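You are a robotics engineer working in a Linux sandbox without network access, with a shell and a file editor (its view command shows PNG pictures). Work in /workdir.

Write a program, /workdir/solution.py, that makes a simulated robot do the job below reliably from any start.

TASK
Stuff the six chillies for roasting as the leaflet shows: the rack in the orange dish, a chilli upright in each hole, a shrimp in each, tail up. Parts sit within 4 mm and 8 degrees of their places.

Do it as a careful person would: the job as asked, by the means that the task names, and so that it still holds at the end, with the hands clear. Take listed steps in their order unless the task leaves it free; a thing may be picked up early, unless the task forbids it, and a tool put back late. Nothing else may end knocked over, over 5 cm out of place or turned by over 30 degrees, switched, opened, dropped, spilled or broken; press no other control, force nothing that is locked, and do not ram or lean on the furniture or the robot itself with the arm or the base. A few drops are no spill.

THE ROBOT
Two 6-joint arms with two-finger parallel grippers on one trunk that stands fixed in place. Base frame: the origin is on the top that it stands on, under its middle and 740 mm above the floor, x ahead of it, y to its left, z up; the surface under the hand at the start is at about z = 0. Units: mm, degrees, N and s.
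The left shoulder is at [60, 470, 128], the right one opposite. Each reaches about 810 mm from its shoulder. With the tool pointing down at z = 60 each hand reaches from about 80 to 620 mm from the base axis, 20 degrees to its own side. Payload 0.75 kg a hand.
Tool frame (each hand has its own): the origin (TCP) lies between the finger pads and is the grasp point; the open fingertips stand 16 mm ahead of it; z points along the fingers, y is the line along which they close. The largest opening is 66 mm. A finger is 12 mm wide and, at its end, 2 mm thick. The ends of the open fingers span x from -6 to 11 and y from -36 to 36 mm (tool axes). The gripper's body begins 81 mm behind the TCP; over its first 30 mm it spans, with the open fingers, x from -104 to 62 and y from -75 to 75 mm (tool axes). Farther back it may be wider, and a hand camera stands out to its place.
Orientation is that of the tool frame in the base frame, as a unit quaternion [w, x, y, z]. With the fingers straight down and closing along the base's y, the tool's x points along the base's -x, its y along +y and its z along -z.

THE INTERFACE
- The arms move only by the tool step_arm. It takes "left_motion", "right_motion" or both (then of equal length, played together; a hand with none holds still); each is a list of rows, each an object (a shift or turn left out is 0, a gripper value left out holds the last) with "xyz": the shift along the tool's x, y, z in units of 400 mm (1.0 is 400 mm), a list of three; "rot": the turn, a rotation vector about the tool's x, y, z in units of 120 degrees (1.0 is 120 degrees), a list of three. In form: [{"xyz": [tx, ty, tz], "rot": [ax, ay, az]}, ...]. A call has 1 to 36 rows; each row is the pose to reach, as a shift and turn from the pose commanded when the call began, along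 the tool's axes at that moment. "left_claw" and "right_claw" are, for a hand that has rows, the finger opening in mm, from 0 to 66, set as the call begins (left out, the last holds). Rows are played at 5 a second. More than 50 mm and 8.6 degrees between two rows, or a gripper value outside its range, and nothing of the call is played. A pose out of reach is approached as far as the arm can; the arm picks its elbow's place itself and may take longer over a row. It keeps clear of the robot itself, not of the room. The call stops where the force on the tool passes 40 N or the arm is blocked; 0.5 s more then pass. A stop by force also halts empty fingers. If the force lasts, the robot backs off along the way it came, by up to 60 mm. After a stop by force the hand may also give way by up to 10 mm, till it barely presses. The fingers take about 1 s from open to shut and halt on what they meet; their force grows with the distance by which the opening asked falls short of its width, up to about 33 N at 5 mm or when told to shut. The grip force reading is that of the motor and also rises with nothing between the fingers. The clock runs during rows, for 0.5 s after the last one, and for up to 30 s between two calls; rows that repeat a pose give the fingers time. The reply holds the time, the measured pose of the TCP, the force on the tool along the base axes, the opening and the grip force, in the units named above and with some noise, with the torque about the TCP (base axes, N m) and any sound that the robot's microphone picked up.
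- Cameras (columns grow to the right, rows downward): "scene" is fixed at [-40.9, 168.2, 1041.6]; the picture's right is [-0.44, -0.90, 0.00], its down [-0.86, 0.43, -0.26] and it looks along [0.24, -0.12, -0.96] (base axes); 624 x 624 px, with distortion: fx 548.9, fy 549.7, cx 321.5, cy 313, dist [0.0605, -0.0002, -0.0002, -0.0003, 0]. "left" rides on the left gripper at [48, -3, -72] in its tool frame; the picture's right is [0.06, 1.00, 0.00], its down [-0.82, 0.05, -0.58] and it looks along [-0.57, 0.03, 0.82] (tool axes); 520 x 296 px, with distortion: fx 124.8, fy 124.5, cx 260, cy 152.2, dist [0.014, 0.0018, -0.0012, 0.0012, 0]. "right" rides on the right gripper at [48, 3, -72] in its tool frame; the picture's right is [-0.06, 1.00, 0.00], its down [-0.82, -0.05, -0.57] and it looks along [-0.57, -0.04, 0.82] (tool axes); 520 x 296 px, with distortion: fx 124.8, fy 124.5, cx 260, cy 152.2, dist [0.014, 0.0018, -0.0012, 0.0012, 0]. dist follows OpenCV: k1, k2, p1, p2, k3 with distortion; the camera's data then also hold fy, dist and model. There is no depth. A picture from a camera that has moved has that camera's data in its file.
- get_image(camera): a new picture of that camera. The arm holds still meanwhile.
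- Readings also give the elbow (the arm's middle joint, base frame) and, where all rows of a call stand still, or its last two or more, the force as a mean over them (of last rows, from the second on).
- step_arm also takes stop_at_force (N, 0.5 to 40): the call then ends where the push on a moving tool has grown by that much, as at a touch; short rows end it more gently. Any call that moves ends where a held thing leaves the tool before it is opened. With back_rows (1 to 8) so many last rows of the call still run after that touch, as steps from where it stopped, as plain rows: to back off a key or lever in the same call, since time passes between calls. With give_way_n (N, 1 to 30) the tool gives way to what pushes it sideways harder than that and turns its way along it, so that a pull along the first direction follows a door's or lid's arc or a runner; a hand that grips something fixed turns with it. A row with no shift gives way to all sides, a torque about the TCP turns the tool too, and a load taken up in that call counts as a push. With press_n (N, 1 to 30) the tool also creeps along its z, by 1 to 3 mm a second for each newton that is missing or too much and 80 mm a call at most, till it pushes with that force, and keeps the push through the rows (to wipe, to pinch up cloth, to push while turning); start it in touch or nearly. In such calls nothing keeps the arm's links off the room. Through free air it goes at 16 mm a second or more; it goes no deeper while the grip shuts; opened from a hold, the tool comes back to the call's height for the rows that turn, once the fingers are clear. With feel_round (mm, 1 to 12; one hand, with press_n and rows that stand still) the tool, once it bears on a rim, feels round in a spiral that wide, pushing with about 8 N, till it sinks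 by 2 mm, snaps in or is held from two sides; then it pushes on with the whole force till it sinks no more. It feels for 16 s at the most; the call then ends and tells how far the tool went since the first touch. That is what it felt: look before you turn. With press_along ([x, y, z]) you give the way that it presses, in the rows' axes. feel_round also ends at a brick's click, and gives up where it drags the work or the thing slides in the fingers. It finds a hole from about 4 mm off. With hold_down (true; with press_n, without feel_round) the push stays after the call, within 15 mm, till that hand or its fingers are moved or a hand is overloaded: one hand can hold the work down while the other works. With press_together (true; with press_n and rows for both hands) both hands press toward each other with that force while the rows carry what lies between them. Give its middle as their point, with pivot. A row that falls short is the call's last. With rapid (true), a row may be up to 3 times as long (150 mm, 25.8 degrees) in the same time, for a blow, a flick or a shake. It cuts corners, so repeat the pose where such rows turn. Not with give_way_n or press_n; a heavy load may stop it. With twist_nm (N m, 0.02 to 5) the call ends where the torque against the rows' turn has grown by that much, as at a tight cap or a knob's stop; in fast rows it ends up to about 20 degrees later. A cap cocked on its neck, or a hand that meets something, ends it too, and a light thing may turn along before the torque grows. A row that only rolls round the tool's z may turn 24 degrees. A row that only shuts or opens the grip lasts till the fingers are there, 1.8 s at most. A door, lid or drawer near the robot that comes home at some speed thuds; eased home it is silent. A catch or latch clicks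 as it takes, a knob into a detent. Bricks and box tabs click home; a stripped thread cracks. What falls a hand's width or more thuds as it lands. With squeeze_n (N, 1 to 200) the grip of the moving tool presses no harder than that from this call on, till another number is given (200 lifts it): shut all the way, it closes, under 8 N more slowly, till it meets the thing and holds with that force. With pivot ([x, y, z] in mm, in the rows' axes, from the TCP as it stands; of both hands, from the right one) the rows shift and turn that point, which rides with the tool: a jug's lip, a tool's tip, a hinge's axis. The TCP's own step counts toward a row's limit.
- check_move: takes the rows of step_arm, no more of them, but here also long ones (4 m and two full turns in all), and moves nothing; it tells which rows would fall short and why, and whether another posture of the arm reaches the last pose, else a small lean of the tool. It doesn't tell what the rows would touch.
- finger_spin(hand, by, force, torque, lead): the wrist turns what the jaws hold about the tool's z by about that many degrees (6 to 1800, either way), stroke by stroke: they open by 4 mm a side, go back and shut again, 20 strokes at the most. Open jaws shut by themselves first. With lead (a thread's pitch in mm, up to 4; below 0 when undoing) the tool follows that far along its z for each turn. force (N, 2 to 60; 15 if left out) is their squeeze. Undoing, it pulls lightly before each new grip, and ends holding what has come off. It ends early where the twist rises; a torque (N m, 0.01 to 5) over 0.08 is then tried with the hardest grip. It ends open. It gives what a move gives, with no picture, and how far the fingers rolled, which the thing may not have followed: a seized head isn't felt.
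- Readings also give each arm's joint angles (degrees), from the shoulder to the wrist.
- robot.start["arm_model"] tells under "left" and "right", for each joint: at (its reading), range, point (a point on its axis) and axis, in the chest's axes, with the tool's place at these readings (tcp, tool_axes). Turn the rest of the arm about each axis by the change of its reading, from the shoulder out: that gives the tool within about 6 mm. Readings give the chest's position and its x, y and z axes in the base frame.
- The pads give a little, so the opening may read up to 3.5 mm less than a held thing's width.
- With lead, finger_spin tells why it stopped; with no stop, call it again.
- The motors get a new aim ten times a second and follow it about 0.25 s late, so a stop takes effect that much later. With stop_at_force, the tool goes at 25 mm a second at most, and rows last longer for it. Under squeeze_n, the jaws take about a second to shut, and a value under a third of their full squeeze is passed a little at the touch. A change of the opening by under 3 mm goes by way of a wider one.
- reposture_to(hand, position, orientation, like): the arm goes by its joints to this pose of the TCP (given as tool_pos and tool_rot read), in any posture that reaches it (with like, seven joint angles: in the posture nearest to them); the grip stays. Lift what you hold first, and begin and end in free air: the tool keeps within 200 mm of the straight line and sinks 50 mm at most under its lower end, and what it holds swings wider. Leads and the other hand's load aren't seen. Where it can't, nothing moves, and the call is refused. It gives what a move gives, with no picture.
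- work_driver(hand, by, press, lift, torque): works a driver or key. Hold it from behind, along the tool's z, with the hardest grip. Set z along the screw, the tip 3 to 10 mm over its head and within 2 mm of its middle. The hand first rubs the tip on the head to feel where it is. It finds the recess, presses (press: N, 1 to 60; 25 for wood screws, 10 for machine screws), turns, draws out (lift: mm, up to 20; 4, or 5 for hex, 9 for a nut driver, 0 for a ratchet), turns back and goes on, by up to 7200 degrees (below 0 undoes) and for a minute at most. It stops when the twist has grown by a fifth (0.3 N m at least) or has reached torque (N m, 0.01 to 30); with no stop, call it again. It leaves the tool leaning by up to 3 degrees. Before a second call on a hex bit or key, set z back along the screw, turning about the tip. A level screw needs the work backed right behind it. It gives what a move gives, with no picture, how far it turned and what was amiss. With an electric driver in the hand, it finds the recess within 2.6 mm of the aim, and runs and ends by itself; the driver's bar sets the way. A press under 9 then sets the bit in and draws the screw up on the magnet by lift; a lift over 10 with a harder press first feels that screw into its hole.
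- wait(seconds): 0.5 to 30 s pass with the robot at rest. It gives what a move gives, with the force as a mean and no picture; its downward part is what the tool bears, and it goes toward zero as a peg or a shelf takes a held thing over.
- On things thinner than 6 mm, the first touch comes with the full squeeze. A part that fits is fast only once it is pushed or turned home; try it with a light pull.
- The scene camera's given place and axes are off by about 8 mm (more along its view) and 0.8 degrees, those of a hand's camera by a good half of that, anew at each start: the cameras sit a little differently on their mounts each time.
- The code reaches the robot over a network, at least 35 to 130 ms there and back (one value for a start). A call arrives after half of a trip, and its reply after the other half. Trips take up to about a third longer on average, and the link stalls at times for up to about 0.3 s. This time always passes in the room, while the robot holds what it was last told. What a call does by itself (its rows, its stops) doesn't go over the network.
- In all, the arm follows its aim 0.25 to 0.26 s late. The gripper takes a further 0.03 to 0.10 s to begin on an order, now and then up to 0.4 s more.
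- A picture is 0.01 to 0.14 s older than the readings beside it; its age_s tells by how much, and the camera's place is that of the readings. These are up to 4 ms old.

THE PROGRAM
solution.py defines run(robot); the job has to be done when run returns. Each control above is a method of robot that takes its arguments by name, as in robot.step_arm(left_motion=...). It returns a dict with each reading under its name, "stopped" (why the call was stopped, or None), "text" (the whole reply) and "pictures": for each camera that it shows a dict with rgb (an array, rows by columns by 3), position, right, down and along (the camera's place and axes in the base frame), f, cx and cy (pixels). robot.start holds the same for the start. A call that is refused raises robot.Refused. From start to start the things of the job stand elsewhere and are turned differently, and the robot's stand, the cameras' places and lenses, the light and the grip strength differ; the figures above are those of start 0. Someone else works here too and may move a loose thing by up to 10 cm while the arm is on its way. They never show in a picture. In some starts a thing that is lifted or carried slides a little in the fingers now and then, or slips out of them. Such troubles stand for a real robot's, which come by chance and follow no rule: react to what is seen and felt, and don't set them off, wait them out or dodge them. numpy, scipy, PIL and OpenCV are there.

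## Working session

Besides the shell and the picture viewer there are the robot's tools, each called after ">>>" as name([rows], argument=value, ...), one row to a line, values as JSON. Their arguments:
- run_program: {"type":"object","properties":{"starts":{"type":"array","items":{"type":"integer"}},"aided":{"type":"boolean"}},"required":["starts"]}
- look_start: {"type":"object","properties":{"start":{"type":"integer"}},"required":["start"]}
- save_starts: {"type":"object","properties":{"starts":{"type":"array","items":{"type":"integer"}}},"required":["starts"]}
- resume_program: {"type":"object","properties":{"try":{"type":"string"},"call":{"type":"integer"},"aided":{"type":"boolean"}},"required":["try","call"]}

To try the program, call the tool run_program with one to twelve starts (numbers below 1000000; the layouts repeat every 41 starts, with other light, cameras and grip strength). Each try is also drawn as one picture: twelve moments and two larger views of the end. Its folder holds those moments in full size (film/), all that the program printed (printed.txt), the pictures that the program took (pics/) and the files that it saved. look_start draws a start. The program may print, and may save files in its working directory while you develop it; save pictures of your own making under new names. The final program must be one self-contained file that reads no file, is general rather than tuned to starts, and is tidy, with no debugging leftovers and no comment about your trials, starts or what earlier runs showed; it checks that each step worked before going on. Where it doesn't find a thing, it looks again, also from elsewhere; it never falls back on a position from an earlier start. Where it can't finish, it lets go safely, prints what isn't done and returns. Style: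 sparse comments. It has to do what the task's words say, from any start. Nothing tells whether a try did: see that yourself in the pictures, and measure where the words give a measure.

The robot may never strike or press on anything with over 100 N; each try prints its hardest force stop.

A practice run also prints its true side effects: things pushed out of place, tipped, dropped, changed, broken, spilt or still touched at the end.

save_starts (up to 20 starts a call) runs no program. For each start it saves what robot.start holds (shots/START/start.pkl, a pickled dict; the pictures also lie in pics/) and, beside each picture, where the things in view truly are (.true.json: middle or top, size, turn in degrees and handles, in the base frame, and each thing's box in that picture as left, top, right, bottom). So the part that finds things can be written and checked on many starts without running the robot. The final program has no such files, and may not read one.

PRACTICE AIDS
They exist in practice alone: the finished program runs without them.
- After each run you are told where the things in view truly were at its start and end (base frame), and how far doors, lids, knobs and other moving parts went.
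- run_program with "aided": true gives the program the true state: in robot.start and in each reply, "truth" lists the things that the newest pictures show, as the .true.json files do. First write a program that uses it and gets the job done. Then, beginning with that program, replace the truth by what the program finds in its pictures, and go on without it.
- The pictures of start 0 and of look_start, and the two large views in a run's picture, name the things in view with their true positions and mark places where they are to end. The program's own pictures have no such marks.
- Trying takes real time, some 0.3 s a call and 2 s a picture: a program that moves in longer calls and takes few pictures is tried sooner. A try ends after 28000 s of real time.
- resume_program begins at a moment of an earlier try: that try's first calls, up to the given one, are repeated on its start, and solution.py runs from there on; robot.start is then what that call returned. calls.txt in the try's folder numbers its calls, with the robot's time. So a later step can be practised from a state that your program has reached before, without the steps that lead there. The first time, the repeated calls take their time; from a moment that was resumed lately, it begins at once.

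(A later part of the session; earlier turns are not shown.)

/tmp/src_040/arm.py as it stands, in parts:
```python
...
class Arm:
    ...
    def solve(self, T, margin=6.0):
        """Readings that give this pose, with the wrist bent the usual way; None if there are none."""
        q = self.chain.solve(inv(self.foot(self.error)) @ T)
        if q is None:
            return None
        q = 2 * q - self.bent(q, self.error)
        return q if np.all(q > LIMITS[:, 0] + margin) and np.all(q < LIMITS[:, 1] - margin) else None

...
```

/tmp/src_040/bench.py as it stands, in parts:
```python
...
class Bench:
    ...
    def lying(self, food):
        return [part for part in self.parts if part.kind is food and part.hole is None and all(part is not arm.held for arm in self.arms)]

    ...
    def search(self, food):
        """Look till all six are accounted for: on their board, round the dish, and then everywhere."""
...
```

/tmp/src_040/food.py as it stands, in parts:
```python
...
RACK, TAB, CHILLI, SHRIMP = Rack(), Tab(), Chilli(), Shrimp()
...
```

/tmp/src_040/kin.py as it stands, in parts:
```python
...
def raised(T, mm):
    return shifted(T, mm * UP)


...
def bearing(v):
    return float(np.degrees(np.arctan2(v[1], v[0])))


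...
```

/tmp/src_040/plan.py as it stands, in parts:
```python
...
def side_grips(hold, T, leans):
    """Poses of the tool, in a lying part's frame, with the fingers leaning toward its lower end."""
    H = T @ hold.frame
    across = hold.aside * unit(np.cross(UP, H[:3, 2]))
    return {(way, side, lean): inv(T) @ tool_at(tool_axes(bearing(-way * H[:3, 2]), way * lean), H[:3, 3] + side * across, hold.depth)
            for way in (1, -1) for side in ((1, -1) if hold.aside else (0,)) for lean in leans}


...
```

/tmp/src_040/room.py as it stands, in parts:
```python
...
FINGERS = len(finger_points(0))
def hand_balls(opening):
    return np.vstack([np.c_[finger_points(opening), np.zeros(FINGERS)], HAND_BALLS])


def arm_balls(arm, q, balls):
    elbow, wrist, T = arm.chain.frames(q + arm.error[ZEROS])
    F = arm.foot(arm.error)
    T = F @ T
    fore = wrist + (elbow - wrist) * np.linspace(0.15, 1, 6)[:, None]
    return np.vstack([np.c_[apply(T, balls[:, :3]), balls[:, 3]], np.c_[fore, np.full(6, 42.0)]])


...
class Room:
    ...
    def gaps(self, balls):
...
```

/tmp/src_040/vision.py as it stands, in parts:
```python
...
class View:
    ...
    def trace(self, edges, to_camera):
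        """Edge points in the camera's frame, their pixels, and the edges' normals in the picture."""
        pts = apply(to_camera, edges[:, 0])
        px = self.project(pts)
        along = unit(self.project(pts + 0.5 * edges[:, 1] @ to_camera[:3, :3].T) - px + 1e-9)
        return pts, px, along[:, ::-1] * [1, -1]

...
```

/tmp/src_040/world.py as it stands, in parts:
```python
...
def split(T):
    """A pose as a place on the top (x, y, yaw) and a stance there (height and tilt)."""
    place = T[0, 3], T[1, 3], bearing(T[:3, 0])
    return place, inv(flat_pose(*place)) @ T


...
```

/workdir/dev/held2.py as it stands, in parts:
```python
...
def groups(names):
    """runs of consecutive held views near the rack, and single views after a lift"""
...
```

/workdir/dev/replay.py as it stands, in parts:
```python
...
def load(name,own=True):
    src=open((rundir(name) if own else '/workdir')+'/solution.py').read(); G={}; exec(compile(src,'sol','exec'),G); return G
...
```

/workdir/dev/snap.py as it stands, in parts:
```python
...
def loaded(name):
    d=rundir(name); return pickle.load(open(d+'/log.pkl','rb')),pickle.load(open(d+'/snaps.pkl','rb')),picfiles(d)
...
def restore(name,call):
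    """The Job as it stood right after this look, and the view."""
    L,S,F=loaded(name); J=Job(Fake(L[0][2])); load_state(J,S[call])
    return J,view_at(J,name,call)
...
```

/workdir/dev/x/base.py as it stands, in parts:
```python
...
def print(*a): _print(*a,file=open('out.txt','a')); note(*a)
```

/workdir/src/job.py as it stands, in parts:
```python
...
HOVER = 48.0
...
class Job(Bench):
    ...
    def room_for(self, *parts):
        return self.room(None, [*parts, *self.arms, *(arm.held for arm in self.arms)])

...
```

```bash
cd /workdir; cat > dev/nz.py <<'E'
import sys,re,glob
rows=[]
for pat in sys.argv[1:]:
  for f in sorted(glob.glob(f'runs/{pat}*/trace.txt')):
    last=None
    for l in open(f):
        if '#var' in l: last=None; var=l.split()[3:]
        if '#tip' in l:
            l=re.sub(r' +',' ',l)
            m=re.search(r'R(\S+) (\d+)/(\d+)/\S+ (\S+?),(\S+?),(\S+).*\|\| \[ ?(\S+) +(\S+?) ?\].*head \[ ?(\S+) +(\S+) +(\S+?) ?\] o(\S+) f(\S+)',l)
            if not m: continue
            c=[float(x) for x in m.groups()[1:]]
            if last is not None:
                rows.append((c[0]>=6,f"{f[5:8]}_{f[14:16]} h{var[0]} s{var[1]} tilt {last[0]:.0f}->{c[0]:.0f} mouth {last[5]:.1f}->{c[5]:.1f} y {last[6]:.1f}->{c[6]:.1f} dx {c[7]-last[7]:.1f} dz {c[9]-last[9]:+.1f} out {c[2]:.1f} z {c[4]:.0f} S {last[1]:.0f}->{c[1]:.0f}",c[0],last[0]))
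            last=c
for r in sorted(rows,key=lambda r:(r[2],r[3])):
    if r[2]>=4: print(r[1])
E
python dev/nz.py 041; grep -n "class Rack" -A32 src/shapes.py | head -70
```

```text
041_68 h2 s3 tilt 0->4 mouth 0.8->-3.4 y -0.7->0.9 dx -5.1 dz -0.4 out -9.7 z 27 S 5->5
041_68 h3 s3 tilt 0->4 mouth 1.1->-3.2 y 0.3->0.1 dx -7.1 dz -1.3 out -10.8 z 25 S 4->4
041_68 h1 s3 tilt 0->4 mouth 1.2->-3.5 y -0.0->0.0 dx -7.2 dz -1.2 out -10.7 z 26 S 5->5
041_68 h5 s5 tilt 0->4 mouth 1.0->-3.0 y 0.1->-0.2 dx -4.7 dz +1.6 out -9.8 z 26 S 4->4
041_68 h2 s3 tilt 0->4 mouth 0.4->-3.7 y -0.3->0.3 dx -6.6 dz +0.5 out -11.7 z 30 S 6->6
041_68 h3 s5 tilt 0->4 mouth -0.0->-3.8 y -0.5->-0.3 dx -8.1 dz -1.6 out -10.7 z 25 S 4->4
041_69 h2 s3 tilt 0->4 mouth 0.4->-2.5 y -0.9->-0.7 dx -5.2 dz -0.2 out -7.8 z 26 S 3->3
041_69 h4 s5 tilt 0->4 mouth 1.2->-3.0 y -0.1->0.9 dx -5.3 dz -0.5 out -8.8 z 25 S 3->3
041_70 h1 s3 tilt 0->4 mouth 0.8->-3.6 y 0.4->0.6 dx -6.9 dz +1.0 out -10.0 z 26 S 4->4
041_68 h4 s5 tilt 1->4 mouth 1.1->-2.8 y -0.3->-1.7 dx -6.2 dz +0.2 out -8.8 z 26 S 1->1
041_68 h2 s3 tilt 3->4 mouth -2.8->-3.7 y -0.2->0.4 dx -1.0 dz -0.3 out -10.7 z 27 S 6->6
041_68 h1 s5 tilt 3->4 mouth -3.1->-3.4 y 0.4->0.6 dx 0.2 dz +0.2 out -10.8 z 27 S 5->5
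041_68 h2 s5 tilt 3->4 mouth -2.4->-3.1 y 0.6->0.4 dx -0.8 dz +0.2 out -11.8 z 28 S 5->5
041_70 h1 s3 tilt 3->4 mouth -2.9->-3.4 y 1.5->0.1 dx -0.4 dz -0.5 out -7.9 z 25 S 3->2
041_68 h4 s5 tilt 4->4 mouth -2.8->-2.9 y -1.7->-0.6 dx 0.5 dz +0.1 out -8.6 z 26 S 1->2
041_69 h2 s3 tilt 4->4 mouth -1.0->-2.4 y 3.0->0.7 dx -2.7 dz +0.4 out -7.3 z 27 S 4->4
041_68 h4 s3 tilt 5->4 mouth -3.6->-3.9 y -2.8->0.3 dx -1.5 dz +0.1 out -8.8 z 27 S 3->3
041_69 h2 s3 tilt 5->4 mouth -3.0->-3.0 y 0.1->0.1 dx 1.1 dz +0.5 out -8.7 z 27 S 4->5
041_69 h1 s3 tilt 0->5 mouth -0.2->-3.5 y -0.6->-0.4 dx -5.1 dz -1.4 out -8.1 z 25 S 7->7
041_69 h1 s5 tilt 0->5 mouth -0.3->-3.0 y 0.9->-0.3 dx -5.4 dz -0.3 out -8.5 z 25 S 2->2
041_70 h0 s5 tilt 0->5 mouth -0.3->-3.9 y -1.0->0.3 dx -9.5 dz -0.6 out -10.0 z 27 S 4->4
041_70 h2 s3 tilt 0->5 mouth 0.9->-3.3 y -0.3->-1.5 dx -5.8 dz -0.9 out -10.0 z 26 S 5->5
041_69 h0 s5 tilt 1->5 mouth 0.6->-3.3 y -0.2->-1.2 dx -7.0 dz -1.4 out -10.7 z 27 S 5->5
041_69 h0 s3 tilt 2->5 mouth 0.0->-2.9 y 0.0->0.8 dx -5.5 dz -0.6 out -8.4 z 24 S 6->6
041_69 h2 s5 tilt 2->5 mouth 1.3->-2.9 y 0.3->1.2 dx -6.2 dz +0.2 out -9.8 z 27 S 3->4
041_68 h5 s5 tilt 3->5 mouth -2.9->-3.8 y -0.1->1.0 dx -2.4 dz +0.7 out -9.7 z 26 S 2->2
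041_68 h1 s5 tilt 3->5 mouth -2.7->-3.9 y -0.0->-0.1 dx -0.4 dz +0.4 out -10.8 z 27 S 4->4
041_69 h0 s3 tilt 3->5 mouth 2.6->-3.0 y -1.4->-1.1 dx -8.2 dz +0.6 out -9.7 z 26 S 5->5
041_69 h4 s3 tilt 3->5 mouth -1.5->-3.5 y 0.9->0.1 dx -0.1 dz -0.3 out -8.5 z 24 S 1->0
041_70 h2 s3 tilt 3->5 mouth -2.6->-3.4 y -0.8->-0.1 dx -1.4 dz -0.1 out -11.0 z 27 S 5->6
041_68 h0 s5 tilt 4->5 mouth -0.9->-3.9 y 3.0->0.4 dx -8.1 dz -0.9 out -9.0 z 27 S 5->5
041_68 h4 s5 tilt 4->5 mouth -2.9->-3.5 y -0.6->-1.1 dx 0.3 dz -1.3 out -9.7 z 25 S 2->3
041_69 h2 s3 tilt 4->5 mouth -2.5->-3.0 y -0.7->0.1 dx -1.4 dz +0.1 out -8.8 z 26 S 3->4
041_69 h5 s3 tilt 4->5 mouth -1.2->-3.0 y -3.0->1.4 dx -4.1 dz +0.4 out -9.1 z 26 S 2->3
041_68 h4 s3 tilt 5->5 mouth -2.6->-3.7 y -3.0->0.4 dx -3.6 dz +0.9 out -9.3 z 27 S 5->5
041_69 h0 s3 tilt 5->5 mouth -2.9->-3.1 y 0.8->0.7 dx -2.3 dz -1.3 out -9.1 z 23 S 6->7
041_69 h0 s3 tilt 5->5 mouth -3.1->-3.2 y 0.7->0.7 dx 0.4 dz +1.0 out -9.1 z 24 S 7->7
041_69 h5 s3 tilt 5->5 mouth -3.0->-3.2 y -1.4->-0.4 dx -2.7 dz +0.0 out -8.9 z 25 S 5->5
041_69 h5 s3 tilt 5->5 mouth -3.0->-2.9 y 1.4->-1.3 dx -0.9 dz +1.0 out -9.4 z 27 S 3->4
041_69 h5 s3 tilt 5->5 mouth -2.9->-3.1 y -1.3->1.8 dx 0.4 dz +0.1 out -10.0 z 27 S 4->5
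041_69 h2 s5 tilt 5->5 mouth -2.9->-3.1 y 1.2->-1.5 dx -1.0 dz -0.1 out -9.5 z 27 S 4->4
041_69 h1 s5 tilt 5->5 mouth -3.0->-3.1 y -0.3->-0.4 dx -1.0 dz -0.1 out -8.5 z 25 S 2->2
041_69 h1 s5 tilt 5->5 mouth -3.1->-3.3 y -0.4->1.1 dx 0.3 dz -0.3 out -8.7 z 25 S 2->2
041_69 h1 s3 tilt 0->6 mouth 0.7->-3.7 y -1.0->2.0 dx -5.2 dz -1.1 out -10.5 z 26 S 3->4
041_70 h3 s5 tilt 0->6 mouth -0.2->-4.1 y 0.6->-0.7 dx -8.2 dz -0.4 out -12.0 z 26 S 3->5
041_70 h0 s3 tilt 0->6 mouth 1.0->-4.2 y -0.4->-1.4 dx -9.9 dz +0.3 out -11.0 z 27 S 5->7
041_69 h0 s5 tilt 2->6 mouth 0.2->-4.6 y -1.0->-0.1 dx -6.1 dz -1.2 out -10.7 z 25 S 3->4
041_68 h5 s5 tilt 4->6 mouth -3.0->-3.7 y -0.2->2.2 dx -1.8 dz +1.8 out -9.4 z 27 S 4->3
041_69 h4 s5 tilt 4->6 mouth -3.0->-4.1 y 0.9->0.0 dx -1.8 dz -0.2 out -9.5 z 25 S 3->2
041_69 h2 s3 tilt 4->6 mouth -2.4->-3.9 y 0.7->-0.5 dx -1.9 dz -1.7 out -9.4 z 25 S 4->4
041_68 h3 s5 tilt 5->6 mouth -3.7->-4.8 y -1.9->0.2 dx -1.5 dz -0.2 out -10.3 z 26 S 5->4
041_69 h4 s3 tilt 6->6 mouth -3.6->-3.5 y 3.1->2.9 dx -1.2 dz +1.3 out -5.1 z 26 S 1->1
041_69 h0 s5 tilt 6->6 mouth -4.6->-4.8 y 0.1->0.2 dx -2.6 dz -0.3 out -10.5 z 25 S 6->6
041_70 h1 s3 tilt 6->6 mouth -4.5->-4.6 y 0.4->0.3 dx 0.2 dz -0.1 out -10.0 z 27 S 5->5
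041_70 h0 s3 tilt 6->6 mouth -4.2->-4.4 y -0.8->-0.2 dx -3.9 dz +0.4 out -11.0 z 26 S 5->5
041_70 h0 s5 tilt 6->6 mouth -4.3->-4.4 y -0.7->-0.5 dx -3.8 dz -0.2 out -11.0 z 26 S 6->6
041_69 h3 s5 tilt 0->7 mouth 1.2->-4.4 y 0.8->0.2 dx -7.5 dz +0.1 out -8.5 z 25 S 2->2
041_70 h1 s3 tilt 0->7 mouth 1.1->-4.8 y 0.1->0.5 dx -8.0 dz -0.3 out -11.0 z 26 S 4->4
041_69 h0 s3 tilt 2->7 mouth -0.4->-4.6 y 0.8->0.0 dx -7.3 dz -5.2 out -10.9 z 23 S 5->5
041_68 h2 s5 tilt 4->7 mouth -3.1->-4.5 y 0.4->0.4 dx -1.1 dz -0.9 out -12.6 z 27 S 5->5
041_69 h3 s3 tilt 5->7 mouth -3.1->-4.7 y -1.9->0.3 dx -2.8 dz +0.4 out -8.4 z 26 S 3->3
041_69 h0 s3 tilt 5->7 mouth -3.0->-4.1 y -1.1->-0.9 dx -0.5 dz +0.0 out -10.8 z 26 S 5->5
041_69 h3 s3 tilt 6->7 mouth -5.1->-5.1 y 0.3->-0.2 dx -2.7 dz +0.0 out -11.5 z 26 S 6->6
```

```bash
cd /workdir; cat src/food.py src/plan.py
```

```text
# ------------------------------------------------------------------- parts

FLOOR = 4.0


@dataclass(eq=False)
class Hold:
    """A way to grip: where on the part, and how far in from the fingertips."""
    frame: np.ndarray
    depth: float
    opening: float
    width: tuple
    release: float
    squeeze: float
    drops: tuple
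    leans: tuple
    aside: float = 0.0
    cost: float = 0.0


class Rack:
    name, colour, tone, mass = "rack", None, "glow", 0.35
    top = Hold(pose(None, [0, 0, DECK]), 12, 48, (22, 36), 42, 200, (0,), range(-30, 31, 5))
    balls = np.array([[x, y, z, 4] for x in np.linspace(-90, 90, 7) for y in (-55, 0, 55) for z in (4, 38)], float)

    @staticmethod
    def outline(eye):
        return EDGES["rack"], np.zeros(len(EDGES["rack"]), bool)


class Tab:
    """An end of the rack, by which it can be slid with the chillies in it."""
    name, mass, balls = "rack", 0.0, np.array([[0.0, 0, 60, 1]])
    top = Hold(pose(None, [0, 0, 58]), 5, 54, (34, 46), 52, 15, (0,), range(-30, 31, 10))


class Handle:
    """The nearer of the dish's two handles: all that shows well of it once the rack is in."""
    colour, tone = "orange", "redness"

    @staticmethod
    def outline(eye):
        return HANDLE * [np.sign(eye[0]), np.sign(eye[0]), 1], np.ones(len(HANDLE), bool)


class Food:
    mass = 0.02

    def __init__(self):
        self.balls, self.outline, self.board = self.shape.balls, self.shape.outline, self.name + " board"

    def seat(self, hole):
        """Its place in the rack's frame, with its x pointing outward."""
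        x, y, _ = HOLES[hole]
        return flat_pose(x, y, 90 * np.sign(y), self.level)

    def lying(self, x, y, yaw, rest, ground):
        turn, height = self.rests[rest]
        R = rot([0, 0, yaw]) @ rot(turn)
        return pose(R, [x, y, ground + height] - R @ self.middle)

    def centre(self, T):
        return apply(T, self.middle)

    def guesses(self, view, ground, cell=2.0):
        """Where such things seem to lie, as (score, x, y, yaw, rest), best first."""
        found, (x, y) = [], stencil_grid(56, cell)
        low, high = view.C[:2, 3] - 300, view.C[:2, 3] + 300
        for rest in range(len(self.rests)):
            T = self.lying(0, 0, 0, rest, 0)
            centres = apply(T, self.shape.centres)
            out = np.hypot(x[..., None] - centres[:, 0], y[..., None] - centres[:, 1]) - self.shape.radii
            stencils = self.stencils(out.min(axis=2) < 0, np.abs(out.min(axis=2) - 6) < 4, out.argmin(axis=2))
            edges = self.outline(apply(inv(T), 400 * UP))[0] @ T[:3, :3].T + [T[:3, 3], [0, 0, 0]]
            hits = view.scan(stencils, edges, ground + self.rests[rest][1], cell, range(0, 360, 10), low, high, 30)
            found += [(*hit, rest) for hit in hits if hit[0] > 0.3]
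        return sorted(found, reverse=True)[:12]


class Chilli(Food):
    """Its frame has the tip for its origin and z toward the mouth."""
    name, shape, colour, tone, bar, standing_bar = "chilli", Pod(), "yellow", "glow", 0.62, 0.55
    middle, rests, level, turns = (0, 0, 44), [([0, 81, 0], 14.3)], 0.0, (0, 180)
    sides = (Hold(pose(None, [0, 0, 60]), 7, 52, (27, 38), 43, 15, (3,), range(20, 46, 5)),
             Hold(pose(None, [0, 0, 68]), 3, 18, (1, 10), 14, 15, (3,), (45, 50, 55), aside=13, cost=40))
    top = Hold(pose(None, [0, 0, 62]), 5, 46, (27, 38), 43, 12, (1.5,), range(-30, 31, 10))

    @staticmethod
    def stencils(inside, outside, ring):
        return {"yellow": balanced(inside, outside)}


class Shrimp(Food):
    """Its frame has the head's end for its origin, z along the straight part and x toward the tail."""
    name, shape, colour, tone, bar, standing_bar = "shrimp", Curl(), None, "flush", 0.7, 0.63
    middle, rests, level, turns = (18, 0, 32), [([-92, 0, 0], 8.3), ([92, 0, 0], 8.3)], 33.9, (0,)
    sides = (Hold(pose(rot([0, 6, 0]), [0, 0, 37]), 3, 36, (10, 21), 28, 12, (9, 12, 15, 18, 21), range(25, 46, 5)),)
    top = Hold(pose(None, [5, 0, 50]), 6, 32, (9, 21), 30, 15, (2,), range(-30, 31, 10))

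    @staticmethod
    def stencils(inside, outside, ring):
        body, tail = inside & (ring <= 25), inside & (ring > 25)
        return {"flesh": balanced(body, outside, 0.65), "red": balanced(tail, body, 0.35)}


RACK, TAB, CHILLI, SHRIMP = Rack(), Tab(), Chilli(), Shrimp()


class Part:
    """Its pose is kept against what carries it: a board, the rack, a hand or the top itself."""

    def __init__(self, kind, carrier, T):
        self.kind, self.hole, self.hold = kind, None, None
        self.put(T, carrier)

    def put(self, T, carrier=None):
        self.carrier = carrier or self.carrier
        self.local = inv(self.carrier()) @ T

    @property
    def T(self):
        return self.carrier() @ self.local

    @property
    def centre(self):
        return self.kind.centre(self.T)


# ---------------------------------------------------------------- planning

def pad(depth):
    """The middle of the finger pads, this far from their tips, in the tool's frame."""
    return np.array([4.4 - 0.085 * depth, 0, 16 - depth])


def tool_at(axes, point, depth):
    return pose(axes, point - axes @ pad(depth))


def side_grips(hold, T, leans):
    """Poses of the tool, in a lying part's frame, with the fingers leaning toward its lower end."""
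    H = T @ hold.frame
    across = hold.aside * unit(np.cross(UP, H[:3, 2]))
    return {(way, side, lean): inv(T) @ tool_at(tool_axes(bearing(-way * H[:3, 2]), way * lean), H[:3, 3] + side * across, hold.depth)
            for way in (1, -1) for side in ((1, -1) if hold.aside else (0,)) for lean in leans}


def top_grips(hold):
    """Leans and poses of the tool, in a standing part's frame."""
    return [(lean, tool_at(tool_axes(head, lean), hold.frame[:3, 3], hold.depth)) for head in (0, 180) for lean in hold.leans]


def backed(T, mm):
    return shifted(T, -mm * T[:3, 2])


def clearance(arm, room, q, balls):
    return room.gaps(arm_balls(arm, q, balls)).min()


def strain(q):
    """Zero in easy postures, growing toward a straight wrist, a straight elbow and the joints' ends."""
    near = [35 - q[4], q[4] - 108, 45 - q[2], abs(q[3]) - 120, abs(q[5]) - 150]
    return float((np.maximum(near, 0) ** 2).sum() / 60)


def ease(arm, room, poses, opening, jump=50):
    """How well the arm takes the worst of these poses: zero at best, minus infinity where it can't."""
    worst, balls, last = 0.0, hand_balls(opening), None
    for T in poses:
        q = arm.solve(T)
        if q is None or (last is not None and np.abs(q - last).max() > jump):
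            return -np.inf
        gaps = room.gaps(arm_balls(arm, q, balls))
        fingers, body = gaps[:FINGERS].min(), gaps[FINGERS:].min()
        if fingers < 1 or body < 4:
            return -np.inf
        worst, last = min(worst, 2 * min(fingers - 5, 0) + min(body - 15, 0) - strain(q)), q
    return worst


STRIDE = np.array([9, 9, 8, 4, 4, 2.0])  # roughly the hand's travel in mm for a degree of each joint


def grown_route(seeds, is_clear, rounds=300):
    """Grow two random trees toward each other; each node is kept as the way to it from its root."""
    rng, trees = np.random.default_rng(0), [list(ways) for ways in seeds]
    ends = [tree[0][0] for tree in trees]
    low = np.maximum(np.min(ends, axis=0) - 40, [-170, -95, 25, -170, 20, -170])
    high = np.minimum(np.max(ends, axis=0) + 40, [170, 60, 165, 170, 120, 170])

    def extend(tree, target, steps):
        way = min(tree, key=lambda way: np.abs(way[-1] - target) @ STRIDE)
        for _ in range(steps):
            share = min(1, 120 / (np.abs(target - way[-1]) @ STRIDE + 1e-9))
            q = way[-1] + share * (target - way[-1])
            if not is_clear(way[-1], q):
                break
            way = way + [q]
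            tree.append(way)
            if share == 1:
                return way, True
        return way, False

    for k in range(rounds):
        one, _ = extend(trees[k % 2], rng.uniform(low, high), 3)
        other, met = extend(trees[1 - k % 2], one[-1], 30)
        if met:
            route = other + one[-2::-1] if k % 2 else one + other[-2::-1]
            kept = [0]
            while kept[-1] < len(route) - 1:
                later = range(len(route) - 1, kept[-1], -1)
                kept.append(next((i for i in later if is_clear(route[kept[-1]], route[i])), kept[-1] + 1))
            return [route[i] for i in kept]
    return None


def find_route(arm, room, goal, balls):
    """Joint angles to pass on the way to `goal`; None if no way is clear."""
    start = arm.q
    ends = [(arm.chain.forward(q)[:3, 3], clearance(arm, room, q, balls) - 2) for q in (start, goal)]

    def lifted(q, by):
        higher = arm.solve(shifted(arm.tool(q), by * UP), 2.0)
        return q if higher is None else higher

    def leg_is_clear(need, a, b):
        """Near its ends a route makes do with the room that they have, and it dips no lower than they lie."""
        n = int(np.ceil(np.abs(b - a) @ STRIDE / 25))
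        for i in range(n):
            q = a + (b - a) * (i + 0.5) / n
            here = arm.chain.forward(q)[:3, 3]
            wanted = min(need, *(free + 0.2 * np.linalg.norm(here - end) for end, free in ends))
            if here[2] < min(100, *(end[2] - 5 for end, _ in ends)) or clearance(arm, room, q, balls) < wanted:
                return False
        return True

    routes = [[start, goal]]
    for by in (30, 70, 120):
        a, b = lifted(start, by), lifted(goal, by)
        routes += [[start, lifted((start + goal) / 2, by), goal], [start, a, b, goal], [start, a, lifted((a + b) / 2, by), b, goal]]
    for need in (20, 10):
        is_clear = partial(leg_is_clear, need)
        route = next((route for route in routes if all(map(is_clear, route, route[1:]))), None)
        if route is None:
            seeds = [[[q]] + [[q, lifted(q, by)] for by in (30, 70) if is_clear(q, lifted(q, by))] for q in (start, goal)]
            route = grown_route(seeds, is_clear)
        if route is not None:
            return route[1:]
    return None


def gaze(arm, room, balls, target, distance, head, toward=0.0, slant=0.0, tip=0.0):
    """Joint angles that put `target` high in the picture, or `tip` degrees lower, as near to the wish as the arm allows."""
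    away = unit((target - arm.chain.shoulder) * [1, 1, 0])
    wish = np.tan(np.radians(slant)) * heading(toward) - UP
    options = [(2 * abs(out) + 2 * abs(1 - scale) + abs(turn) / 60, out, scale, turn)
               for out in (0, 0.2, -0.2, 0.4, -0.4, 0.7, 1.0) for scale in (1, 0.85, 1.15, 0.7, 1.4) for turn in (0, 30, -30, 60, -60, 180)]
    for _, out, scale, turn in sorted(options):
        z = unit(wish + out * away)
        y = unit(np.cross(z, heading(head + turn)))
        R = np.c_[np.cross(y, z), y, z] @ rot([0, tip, 0])
        q = arm.solve(pose(R, target - scale * distance * z - R @ [56, 0, -72]), 8.0)
        if q is not None and strain(q) < 3 and clearance(arm, room, q, balls) > 25:
            return q
    return None
```

```bash
cd /workdir; cat dev/dry.py | head -70; cat dev/build.sh; grep -n "no way" runs/039_start59/trace.txt | head -3; grep -c "no way to pick" runs/03[5-9]*/trace.txt runs/04*/trace.txt | grep -v ':0'
```

```text
import sys,re,copy
exec(open('/workdir/dev/lean.py').read().split("if __name__")[0])
class Mock:
    Refused=KeyError
    def __init__(s,d,J):
        s.d=dict(d); s.d['stopped']=None; s.T={a.side:a.command for a in J.arms}; s.J=J; s.n=0
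    def step_arm(s,**k):
        s.n+=1
        for side in('left','right'):
            if side+'_motion' in k:
                a=next(a for a in s.J.arms if a.side==side)
                r=k[side+'_motion'][-1]; T=a.command@pose(rot(np.array(r['rot'])*120),np.array(r['xyz'])*400)
                q=a.chain.solve(T); q=q-a.lag.predict(a.chain.weight(q,a.load),np.zeros(6)); T=a.chain.forward(q)
                s.d[side+'_tool_pos']=T[:3,3]; s.d[side+'_tool_rot']=np.roll(Rotation.from_matrix(T[:3,:3]).as_quat(),1); s.d[side+'_joint angles']=np.insert(q,2,0)
                if side+'_claw' in k: s.d[side+'_opening']=max(k[side+'_claw'],15); s.d[side+'_finger_force']=10
        return dict(s.d)
if __name__=='__main__':
    n=sys.argv[1]; ks=list(audits(n))[1]; J,v=restore(n,ks[-1]); views=[view_at(J,n,k) for k in ks]
    for hh in range(6):
        m=[J.update_standing(p,views) for p in J.contents(hh)]
        print(hh,np.round(m,2),truth(n,ks[-1],hh),*np.round(J.posture(J.standing(SHRIMP,hh)),1))
    M=Mock(loaded(n)[0][0][2],J); J.robot=M
    for a in J.arms: a.robot=M; a.lag.gain[:]=0; a.lag.learn=lambda *a:0; a.forget_command()
    J.look=lambda arm: J.views.setdefault(arm,v); J.see_rack=lambda v:0
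    find_mouth=lambda v,s: np.array([-3.0,0.5])
    J.set_right(0); print(M.n)
    print(list(J.faults(0))); J.drift=flat_pose(2,1,1); J.see_rack=lambda v:0; TAB.top.width=(10,46); J.nudge_rack(); print(M.n)
#!/bin/bash
cd /workdir; (cd src; cat kin.py arm.py room.py vision.py shapes.py world.py food.py plan.py bench.py job.py) > solution.py; [ $# -gt 0 ] && cat "$@" >> solution.py; python3 -m py_compile solution.py
687: 445   834s     SETBACK in plan_fetch no way to pick up a shrimp
688: 445   834s    SETBACK in fetch no way to pick up a shrimp
689: 445   834s   SETBACK in fill no way to pick up a shrimp
runs/039_start59/trace.txt:75
```

```bash
cd /workdir; cat src/bench.py
```

```text
# ------------------------------------------------------------------- bench

# Views for the left arm, mirrored for the right: target, distance, the tool's heading, and the way and angle of the slant.
TOUR = [((260, 290), 370, 180, 0, 0), ((230, 30), 320, 180, -90, 12), ((400, 20), 290, 180, 0, 20), ((280, 130), 330, -90, -90, 15),
        ((280, 300), 290, 90, 0, 20), ((290, 40), 250, 135, -60, 30), ((270, 290), 270, -135, -90, 25), ((300, 0), 230, -120, -30, 25)]
FLATS = ("shrimp board", "dish", "rack", "chilli board")
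OPEN, LEAFLET_BAR = 66, 0.55


class Setback(Exception):
    """A step went wrong; it may be tried again."""


class Bench:
    """What is known of the things on the top, and the ways to move among them and look at them."""

    def __init__(self, robot):
        self.robot = robot
        self.arms = [Arm(robot, "right"), Arm(robot, "left")]
        self.world = World(self.arms)
        self.parts, self.parked, self.doubted = [], set(), set()
        self.leaflet, self.leaflet_score = flat_pose(460, 0, -90), LEAFLET_BAR
        self.charted, self.seated, self.fallen, self.views = False, False, False, {}

    def carrier(self, name):
        return partial(self.world.spot, name) if name else pose

    def lying(self, food):
        return [part for part in self.parts if part.kind is food and part.hole is None and all(part is not arm.held for arm in self.arms)]

    def standing(self, food, hole):
        return next((part for part in self.parts if part.kind is food and part.hole == hole), None)

    def count(self, food):
        return sum(part.kind is food for part in self.parts)

    def nearer_arm(self, point):
        return min(self.arms, key=lambda arm: np.linalg.norm(arm.chain.shoulder - point))

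    def room(self, mover, skip=()):
        room = Room()
        room.posts += [(0, 0, radius, top) for radius, top in ((62, 50), (48, 130), (32, 1100))]
        room.box(self.leaflet @ pose(rot([-20, 0, 0])), [-350, -8, -50], [350, 200, 290])
        for arm in self.arms:
            room.posts += [(*arm.chain.shoulder[:2], radius, top) for radius, top in ((116, 84), (76, 190))]
            if arm is not mover and arm not in skip:
                room.add(arm_balls(arm, arm.q, np.vstack([HAND_BALLS, [[0, 0, -35, 55]]])))
        frames = [(name, self.world.spot(name)) for name in self.world.known if name not in skip]
        if self.seated and "dish" not in skip:
            frames.append(("dish", shifted(self.world.spot("rack"), -FLOOR * UP)))
        for part in self.parts:
            if part.kind is RACK and part not in skip:
                frames.append(("rack", part.T))
            elif part not in skip:
                room.add(placed(part.T, part.kind.balls))
        for name, T in frames:
            for low, high in BOXES[name]:
                room.box(T, low, high)
        return room

    def free_space(self, arm, skip=()):
        """The room to keep clear of; while things are unaccounted for, it takes in all that may stand on the top."""
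        room = self.room(arm, (arm.held, *skip))
        if not self.charted:
            room.box(pose(), [100, -600, 0], [520, 600, 110 if any(part.hole is not None for part in self.parts) else 80])
        return room

    @staticmethod
    def balls(arm):
        hand = hand_balls(arm.opening)
        return hand if arm.held is None else np.vstack([hand, placed(arm.held.local, arm.held.kind.balls)])

    # Moving

    def check(self, arm, went):
        part = arm.held
        if part is not None and not (part.hold.width[0] < arm.opening < part.hold.width[1] and (arm.squeeze > 3 or arm.limit < 5)):
            self.lose(arm)
            raise Setback(f"the {part.kind.name} left the fingers")
        if not went:
            raise Setback(f"the {arm.side} arm was stopped: {arm.reply['stopped']}")

    def lose(self, arm):
        part, arm.held, arm.load = arm.held, None, 0.0
        self.parts.remove(part)
        self.fallen = part.kind is RACK
        arm.grip(part.hold.release)

    def travel(self, arm, q):
        route = None if q is None else find_route(arm, self.free_space(arm), q, self.balls(arm))
        if route is None:
            raise Setback(f"the {arm.side} arm has no clear way")
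        self.parked.discard(arm)
        self.check(arm, arm.follow(route, rest=2))

    def reach(self, arm, T, step=12.0, within=None, point=(0, 0, 0), **options):
        path = arm.line(T, step)
        if path is None:
            raise Setback(f"the {arm.side} arm doesn't reach")
        self.check(arm, arm.follow(path, **options))
        if within:
            self.check(arm, arm.settle(T, within, point))
        return apply(arm.T, point) - apply(T, point)

    def park(self, arm):
        if arm not in self.parked:
            self.travel(arm, arm.solve(pose(tool_axes(180, 0), [300, arm.chain.shoulder[1], 220])))
            self.parked.add(arm)

    def other(self, arm):
        return self.arms[arm is self.arms[0]]

    def make_way(self, arm):
        if self.other(arm).held is None:
            self.park(self.other(arm))

    def open_wide(self, arm):
        if arm.held is None and arm.opening < OPEN - 3:
            arm.grip(OPEN, rows=2)

    # Looking

    def look(self, arm):
        view = View(arm, self.robot.get_image(camera=arm.side)["pictures"][arm.side])
        if not self.charted and arm.opening > OPEN - 3:
            self.world.seat_camera(view)
        view.shown, missed = self.world.absorb(view, lambda name: self.room(arm, [name]))
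        self.doubted = (self.doubted | missed) - view.shown
        self.views[arm] = view
        return view

    def prospect(self, arm, q, name):
        """How much of a flat thing's outline, lengthwise and across, a picture from q would show."""
        now, arm.q = arm.q, q
        room = self.room(arm, [name])
        edges = self.world.in_sight(self.views[arm], name, arm.camera(q, arm.error)[0], self.world.x, lambda name: room)
        arm.q = now
        lengthwise = np.sum(np.abs(edges[:, 1, 0]) > 0.7)
        return np.sqrt(lengthwise * (len(edges) - lengthwise))

    def peer(self, arm, name, options, tries=2):
        """Look for a partly hidden thing from the best of these postures, till it shows where it was thought."""
        room, balls = self.free_space(arm), self.balls(arm)
        options = [q for q in options if q is not None and strain(q) < 3 and clearance(arm, room, q, balls) > 25]
        options.sort(key=lambda q: np.abs(q - arm.q).sum() / 25 - min(self.prospect(arm, q, name), 35))
        for q in options[:tries]:
            self.travel(arm, q)
            view = self.look(arm)
            if name in view.shown:
                return view
        return None

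    def glance(self, arm, target, *wish):
        self.make_way(arm)
        self.open_wide(arm)
        q = gaze(arm, self.free_space(arm), self.balls(arm), np.asarray(target, float), *wish)
        if q is None:
            return None
        self.travel(arm, q)
        return self.look(arm)

    def tour(self, arm, shift=0.0):
        side = np.sign(arm.chain.shoulder[1])
        for (x, y), distance, head, toward, slant in TOUR:
            view = self.glance(arm, (x - shift / 2, side * (y + shift), 0), distance, side * head, side * toward, slant)
            if view is not None:
                yield view

    def admit(self, view, name):
        """Look for a flat thing in a picture. Of its two like ways round, it gets the one nearer to what it had."""
        world, before = self.world, self.world.x[SPOTS[name]][2]

        def guesses(lift):
            return [(x, y, before + wrap(yaw - before, 180)) for score, x, y, yaw in flat_guesses(view, name, lift)[:3] if score > 0.36]

        places = guesses(world.stance[name][2, 3])
        if name == "rack" and self.fallen:
            # It may have come down on the dish's rim or on a board's edge.
            starts = [flat_pose(*place, lift) for lift in (0, 13, 26) for place in guesses(lift)]
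            fits = [self.measure(RACK, T, raised(T, DECK), [8, 5, 3, 5, 5, 6], [view], [name]) for T in starts]
            fits = [found for found in fits if found.quality > 0.7 and found.count > 90]
            if not fits:
                return False
            place, world.stance[name] = split(max(fits, key=lambda found: found.quality).T)
            places = [place]
            if max(gap(world.stance[name], pose())) < 2.5:
                world.stance[name] = pose()
        found = world.admit(view, name, places, lambda name: self.room(view.arm, [name]))
        if found:
            self.doubted.discard(name)
        return found

    def survey(self):
        """Find the flat things, and from them how each arm differs from its readings."""
        world = self.world
        for arm in self.arms:
            before = world.x.copy(), world.P.copy(), set(world.known)
            for shift in (0, 50, -50):
                agreed = 0
                for view in self.tour(arm, shift):
                    agreed += min(len(view.shown), 2)
                    for name in FLATS:
                        if name not in world.known and (world.known or name == FLATS[0] or shift):
                            self.admit(view, name)
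                    if "rack" in world.known:
                        for score, *place in leaflet_guesses(view, world.x[SPOTS["rack"]][0] + 50):
                            if score > self.leaflet_score:
                                self.leaflet, self.leaflet_score = flat_pose(*place), score
                if agreed >= 7 and not self.doubted:
                    break
                world.keep(before[0].copy(), before[1].copy())
                world.known, self.doubted = set(before[2]), set()
            else:
                raise Setback(f"the {arm.side} hand's pictures don't agree with each other")
        self.doubted.clear()
        self.locate(*(name for name in FLATS if name not in world.known))
        if self.leaflet_score == LEAFLET_BAR:
            self.leaflet[0, 3] = 15 + max(apply(world.spot(name), EDGES[name][:, 0])[:, 0].max() for name in FLATS)
        self.charted = True

    def locate(self, *names):
        """Find these flat things anew: first near where they were, then anywhere."""
        world, charted = self.world, self.charted
        missing = [name for name in FLATS if name in names]
        world.known -= set(missing)
        self.charted = False
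        lookers = [self.other(arm) if arm.held.kind is RACK else arm for arm in self.arms if arm.held is not None]
        try:
            while missing:
                last = world.spot(missing[0])[:3, 3]
                arms = lookers or sorted(self.arms, key=lambda arm: arm is not self.nearer_arm(last))
                near = (self.glance(arms[0], last, 300, head) for head in (180, 130, -130) if last.any())
                for view in chain(filter(None, near), *(self.tour(arm, shift) for shift in (0, 60) for arm in arms)):
                    missing = [name for name in missing if not self.admit(view, name)]
                    if not missing:
                        return
                raise Setback("not found: " + ", ".join(missing))
        finally:
            self.charted = charted

    def confirm(self, arm, *names):
        """Make sure that these flat things stand where they were thought."""
        unsure = [name for name in names if name in self.doubted or name not in self.world.known]
        if unsure and all(name in self.world.known for name in unsure):
            view = self.glance(arm, self.world.spot(unsure[0])[:3, 3], 240, 180)
            unsure = [name for name in unsure if view is None or name not in view.shown]
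        if unsure:
            self.locate(*unsure)

    def ground(self, x, y):
        """What a thing at this spot lies on, and how high that is."""
        for name, height in (("rack", DECK), ("dish", FLOOR), ("chilli board", BOARD), ("shrimp board", BOARD)):
            T = self.world.spot(name)
            if name in self.world.known and np.all(np.abs(apply(inv(T), [x, y, 0])[:2]) < BOXES[name][0][1][:2]):
                return name, T[2, 3] + height
        return None, 0.0

    def measure(self, kind, guess, pivot, spread, views, skip):
        hides = self.room(views[0].arm, skip).hides
        return fit(kind, guess, pivot, spread, [(view, hides) for view in views])

    def measure_lying(self, food, T, view, skip, wide=1.0):
        return self.measure(food, T, pose(None, food.centre(T)), [1, 1, 5 * wide, 3.5 * wide, 3.5 * wide, 0.7], [view], skip)

    def in_full_view(self, view, food, T, skip, within):
        eye, pts = view.C[:3, 3], apply(T, food.shape.centres)
        distance = np.linalg.norm(eye - food.centre(T))
        seen = view.clear(view.pixels(pts), 6) & ~self.room(view.arm, skip).hides(eye, pts)
        return seen.mean() > 0.8 and distance < within and eye[2] - food.centre(T)[2] > 0.6 * distance

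    def review(self, view, food, wanted=None):
        """Bring the list of lying parts up to date with a picture."""
        for part in self.lying(food):
            if part is wanted or self.in_full_view(view, food, part.T, [part], 240):
                found = self.measure_lying(food, part.T, view, [part])
                if found.quality > food.bar - 0.14 * (part is wanted and gap(found.T, part.T)[0] < 7) and found.count > 20:
                    part.put(found.T)
                elif part is wanted or found.quality < food.bar - 0.15:
                    self.parts.remove(part)
        for level in (0.7 * BOARD, FLOOR + DECK):
            for _, x, y, yaw, rest in food.guesses(view, level) if self.count(food) < 6 else []:
                name, ground = self.ground(x, y)
                T = food.lying(x, y, yaw, rest, ground)
                if abs(ground - level) < 10 and self.count(food) < 6 and self.is_new(food, T) and self.in_full_view(view, food, T, [], 330):
                    tries = [self.measure_lying(food, food.lying(x, y, yaw + turn, rest, ground), view, [], 1.6) for turn in food.turns]
                    found = max(tries, key=lambda found: found.quality)
                    if found.quality > food.bar and self.is_new(food, found.T):
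                        self.parts.append(Part(food, self.carrier(name), found.T))

    def is_new(self, food, T):
        room = Room()
        for part in self.parts:
            room.add(placed(part.T, part.kind.balls))
        return np.median(room.gaps(placed(T, food.balls * [1, 1, 1, 0]))) > 2

    def search(self, food):
        """Look till all six are accounted for: on their board, round the dish, and then everywhere."""
        board, dish = self.world.spot(food.board), self.world.spot("rack" if self.seated else "dish")
        spots = [board[:3, 3] + [x, y, 0] for x, y in ((-70, 0), (-100, 70), (-100, -70), (10, 70), (10, -70), (50, 0))]
        spots += [(board[:3, 3] + dish[:3, 3]) / 2] + [apply(dish, [x, y, 0]) for x, y in ((0, 0), (0, 110), (0, -110), (140, 0), (-140, 0))]
        spots += sorted((np.array([x, y, 0.0]) for x in (150, 290, 430) for y in range(-560, 561, 160)),
                        key=lambda spot: np.linalg.norm(spot - board[:3, 3]))
        for k, spot in enumerate(spots):
            if self.count(food) == 6:
                return
            view = self.glance(self.nearer_arm(spot + 0.3 * board[:3, 3]), spot, 210, 180 + 25 * ((k + 1) % 3 - 1))
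            if view is not None:
                self.review(view, food)
```

```bash
cd /workdir; export OMP_NUM_THREADS=1; sed -n 1,40p dev/lean.py | cut -c1-200; cat > dev/p59.py <<'E'
import sys
exec(open('/workdir/dev/lean.py').read().split("if __name__")[0])
n='039_59'
ks=sorted(loaded(n)[1]); k=max(x for x in ks if x<=445)
J,v=restore(n,k)
for p in J.lying(SHRIMP):
    print(p.centre, bearing(p.T[:3,2]), p.T[2,1], J.leaflet[:3,3], bearing(J.leaflet[:3,0]))
    room=J.room_for(p); hold=SHRIMP.sides[0]
    for arm in J.arms:
        for key,grip in side_grips(hold,p.T,(-30,-20,-10,0,10,20,30,40)).items():
            o=[]
            for T in (p.T@grip, raised(p.T,HOVER)@grip):
                q=arm.solve(T)
                if q is None: o.append('none'); continue
                g=room.gaps(arm_balls(arm,q,hand_balls(hold.opening))); o.append(f'{g[:FINGERS].min():.0f}/{g[FINGERS:].min():.0f}')
            if o[0]!='none': print(arm.side,key,o)
print([ (t['name'],t['centre'],t.get('size'),t['yaw']) for t in J.truth if 'leaf' in t['name'] or 'card' in t['name']])
E
python dev/p59.py
```

```text
import sys,re,glob,os
exec(open('/workdir/dev/snap.py').read())
h=open('/workdir/dev/hooks.py').read(); STATE={'truth':None}
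exec(h[h.index('def truth_of'):h.index('def est(')])
def audits(n):
    L,S,F=loaded(n); tr=open(rundir(n)+'/trace.txt').read().split('\n')
    for l in tr:
        if re.match(r' *\d+ +\d+s +audit',l):
            k=int(l.split()[0]); ks=[j for j in sorted(S) if j>k][:4]
            if len(ks)==4 and ks[-1]-k<12: yield ks
def truth(n,k,hh):
    m=re.search(r'C t(\d+) z(\d+) \| S t(\d+) spin(\S+) out(\S+) sd(\S+) z(\d+)',truth_of(None,hh,loaded(n)[0][k][2]['truth']))
    return None if not m else np.array(list(map(float,m.groups())))
def refit(J,part,views,zs,it=3,ls=4,lift=0.6,level=20):
    chilli=J.standing(CHILLI,part.hole); room=J.room(views[0].arm,[part,chilli]); T=part.T; seat=J.seat(part.hole)
    def hides(eye,pts): return room.hides(eye,pts)|walled_in(*(apply(inv(chilli.T),p) for p in (eye,pts)))
    for i in range(it):
        if zs<1.5: T=raised(T,SHRIMP.level+lift-(inv(seat)@T)[2,3])
        f=fit(SHRIMP,T,T@pose(None,[0,0,level]),1.5*np.array([3.5,ls,6,1.5,1.5,zs]),[(v,hides) for v in views],False); T=f.T
    return T,f.quality
if __name__=='__main__':
  rows=[]
  for n in sys.argv[2:]:
    for ks in list(audits(n))[1:4]:
        J,v=restore(n,ks[-1]); views=[view_at(J,n,k) for k in ks]
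        for hh in range(6):
            t=truth(n,ks[-1],hh)
            if t is None or len(J.contents(hh))<2: continue
            c,s=J.contents(hh); J.update_standing(c,views); J.update_standing(s,views); r=[hh,*t,*J.mouth(hh)] if hasattr(J,'mouth') else [hh,*t,*apply(inv(J.seat(hh))@c.T,[0,0,72])[:2]]
            for T in [s.T]+[refit(J,s,views,*a)[0] for a in ((2,4,8),(0.2,3,8),(0.5,3,8,0.6,35))]:
                l=inv(J.seat(hh))@T; r+=[*rotvec(l[:3,:3]),*(SHRIMP.centre(l)-[18,0,65.9]),*(l[:3,3]-[0,0,33.9])]
            rows.append(r)
  np.save(sys.argv[1],np.array(rows))
[315.81  88.95  12.2 ] 90.75708259983907 0.9994324447239075 [515.19  36.     0.  ] -90.0
right (1, 0, -30) ['-19/-17', '-4/-6']
right (1, 0, -20) ['-20/-13', '-3/1']
right (-1, 0, -30) ['-20/-20', '-5/-1']
right (-1, 0, -20) ['-21/-13', '-3/17']
left (1, 0, -30) ['-19/-14', '-1/-4']
left (1, 0, -20) ['-18/-13', '-2/6']
left (1, 0, -10) ['-19/-6', '-4/18']
left (1, 0, 0) ['-18/-1', '0/32']
left (1, 0, 10) ['-17/1', '-2/34']
left (1, 0, 20) ['-18/-13', '-1/33']
left (1, 0, 30) ['-18/-11', '2/34']
left (1, 0, 40) ['-16/3', '4/36']
left (-1, 0, -30) ['-19/-15', '-3/1']
left (-1, 0, -20) ['-19/-10', '-0/21']
left (-1, 0, -10) ['-18/-0', '-3/38']
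left (-1, 0, 0) ['-18/2', '-4/43']
left (-1, 0, 10) ['-17/2', '0/49']
left (-1, 0, 20) ['-17/8', '-3/52']
left (-1, 0, 30) ['-18/20', '-2/55']
left (-1, 0, 40) ['-18/24', '2/60']
[]
```

```bash
cd /workdir; export OMP_NUM_THREADS=1; sed -n 655,690p runs/039_start59/trace.txt | cut -c1-200 | sed 's/  */ /g'; grep -n "review shrimp" runs/039_start59/trace.txt | head -8 | cut -c1-220| sed 's/  */ /g'; python - <<'E'
import pickle
L=pickle.load(open('/workdir/runs/039_start59/log.pkl','rb'))
for k in (0,):
    for t in L[k][2]['truth']: print(t['name'],t['centre'],t['yaw'])
E
```

```text
 425 790s regrip <shrimp 4 [251. 11. 72.3]> _
 425 790s plan_regrip Plan(-10,left,<shrimp 4 [251. 11. 72.3]>) 1.3s
 425 790s close_on left <shrimp 4 [249.5 9.9 72.7]> @[ 8.9 -0. 60. ] _ _
 426 796s travel right [ 1. -23. 115. -3. 87. 2.] 0.1s
 427 800s travel left [63. 17. 84. 12. 66. 6.] 0.1s
 428 800s look left [240.8 23.6 144.1] ra[-6.2 3.2 0.3] sh[-5.2 3.4 0.6] 0.0s
 429 802s grip 32 -> 31.7
 430 804s reach [244.9 23.8 118.2] miss [-0. 0.1 0.1] F [-0.6 -0.1 0.2] o 31.7
 431 805s reach [244.9 23.8 98.2] miss [0.6 0.3 0. ] F [-0.3 -0.8 0.7] o 31.7
 432 808s grip 0 15 -> 13.8
 434 810s reach [244.5 15.2 100.5] miss [ 0.4 -0.4 0.2] F [-1. 2.1 -1. ] o 13.8
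 436 818s look left [229.8 22.7 102.9] ra[-6.2 3.1 0.3] sh[-5.2 3.3 0.6] 0.0s
 437 820s reach [223.1 20.4 99.5] miss [0.8 0.8 0.5] F [ 1.2 -4.2 -0.2] o 13.8
 438 821s reach [221.9 20.6 97. ] miss [0.5 0.7 1.2] F [ 0.5 -0.8 1.1] o 13.8
 438 821s release left 4 0
 439 822s grip 30 -> 29.9
 439 822s withdraw left
 440 824s #rel 4 R0,0,0 0/7/1 5.2,0,-2 X
 440 824s inspect 4
 440 824s confirm left rack
 441 826s grip 66 -> 66.0
 442 829s travel left [ 57. 15. 90. 30. 62. -72.] 0.0s
 443 829s look left [239. 27.3 144.3] ra[-6. 2.9 0.2] sh[-5.3 3.3 0.6] 0.0s
 444 834s travel left [ 78. 15. 90. -23. 61. 68.] 0.1s
 445 834s look left [228.3 23.3 144.4] ra[-6.1 2.8 0.3] sh[-5.3 3.3 0.6] 0.0s
 445 834s fits n61,q0.73,1mm,2d n60,q0.73,1mm,1d n60,q0.74,1mm,1d n61,q0.74,2mm,3d n60,q0.75,1mm,1d n60,q0.75,1mm,1d n92,q0.80,2mm,5d n92,q0.80,0mm,0d n91,q0.79,0mm,0d n93,q0.78,0mm,0d n93,q0.80,0
 445 834s #insp 4 R0,0,0 C t0 z40 | S t7 spin1 out5.2 sd0.5 z68 || C[-1.6 0.4] S[-2. 5. 1.1] c[ 4.8 0.6 -1.2] r4.6 h[ 1. -1. 0.6]
 445 834s stands chilli [233.9 20.1 40. ] err [-6.1 3.1 -0. ] tilt 1.6/0 yaw 175/-35.0 posture [-1.6 0.4 -0. ] [ 1.1 0.4 -0. ]
 445 834s stands shrimp [212.3 21.5 68.7] err [-5.7 2.5 0.7] tilt 5.4/7 yaw 176/176.0 posture [-2. 5. 1.1] [ 4.8 0.6 -1.2]
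 445 834s fill shrimp 5
 445 834s fetch shrimp 5
 445 834s search shrimp
 445 834s SETBACK in plan_fetch no way to pick up a shrimp
 445 834s SETBACK in fetch no way to pick up a shrimp
 445 834s SETBACK in fill no way to pick up a shrimp
 445 834s recover
55: 43 84s review shrimp 5 n79,q0.90,2mm,2d n73,q0.84,4mm,2d n78,q0.94,4mm,4d n75,q0.87,2mm,1d n79,q0.92,4mm,2d 1.8s
58: 45 88s review shrimp 6 n79,q0.89,0mm,0d n78,q0.85,0mm,0d n14,q0.71,16mm,1d 1.0s
389: 252 470s review shrimp 6 [ 288.9 -347.9 16.1] err [-4.1 3.1 0.1] tilt 92.2/92 yaw -178/-178.0 n78,q0.92,0mm,0d n80,q0.85,1mm,0d n81,q0.84,0mm,0d n61,q0.98,0mm,2d 0.1s
437: 285 523s review shrimp 6 [ 362.3 -337.8 16. ] err [-3.7 4.2 0. ] tilt 92.2/92 yaw -167/-168.0 n80,q0.86,0mm,1d n79,q0.85,1mm,1d 0.1s
477: 311 573s review shrimp 6 [ 272.2 -232.6 15.9] err [-3.8 3.4 -0.1] tilt 92.0/92 yaw -164/-165.0 n79,q0.92,1mm,0d 0.0s
517: 334 619s review shrimp 6 [ 346.3 -222.5 16.1] err [-4.7 3.5 0.1] tilt 92.0/92 yaw 179/178.0 n79,q0.90,0mm,0d 0.0s
621: 406 755s review shrimp 6 [ 434.8 -328.5 15.9] err [-4.2 3.5 -0.1] tilt 92.0/92 yaw -176/-177.0 n79,q0.89,1mm,0d 0.0s
roasting dish [270.0, 15.0, 13.0] -95.0
chilli rack [439.0, 29.0, 35.0] -83.0
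hollow chilli [214.0, 344.0, 21.0] -136.0
whole shrimp [278.0, -236.0, 16.0] -164.0
hollow chilli [236.0, 230.0, 21.0] -150.0
whole shrimp [293.0, -351.0, 16.0] -178.0
hollow chilli [286.0, 358.0, 21.0] -153.0
whole shrimp [351.0, -227.0, 16.0] 179.0
hollow chilli [309.0, 244.0, 21.0] -139.0
whole shrimp [366.0, -342.0, 16.0] -167.0
hollow chilli [359.0, 372.0, 21.0] -137.0
whole shrimp [424.0, -217.0, 16.0] -165.0
hollow chilli [381.0, 258.0, 21.0] -148.0
whole shrimp [440.0, -332.0, 16.0] -176.0
chilli board [297.0, 301.0, 4.0] -79.0
shrimp board [359.0, -284.0, 4.0] -82.0
```

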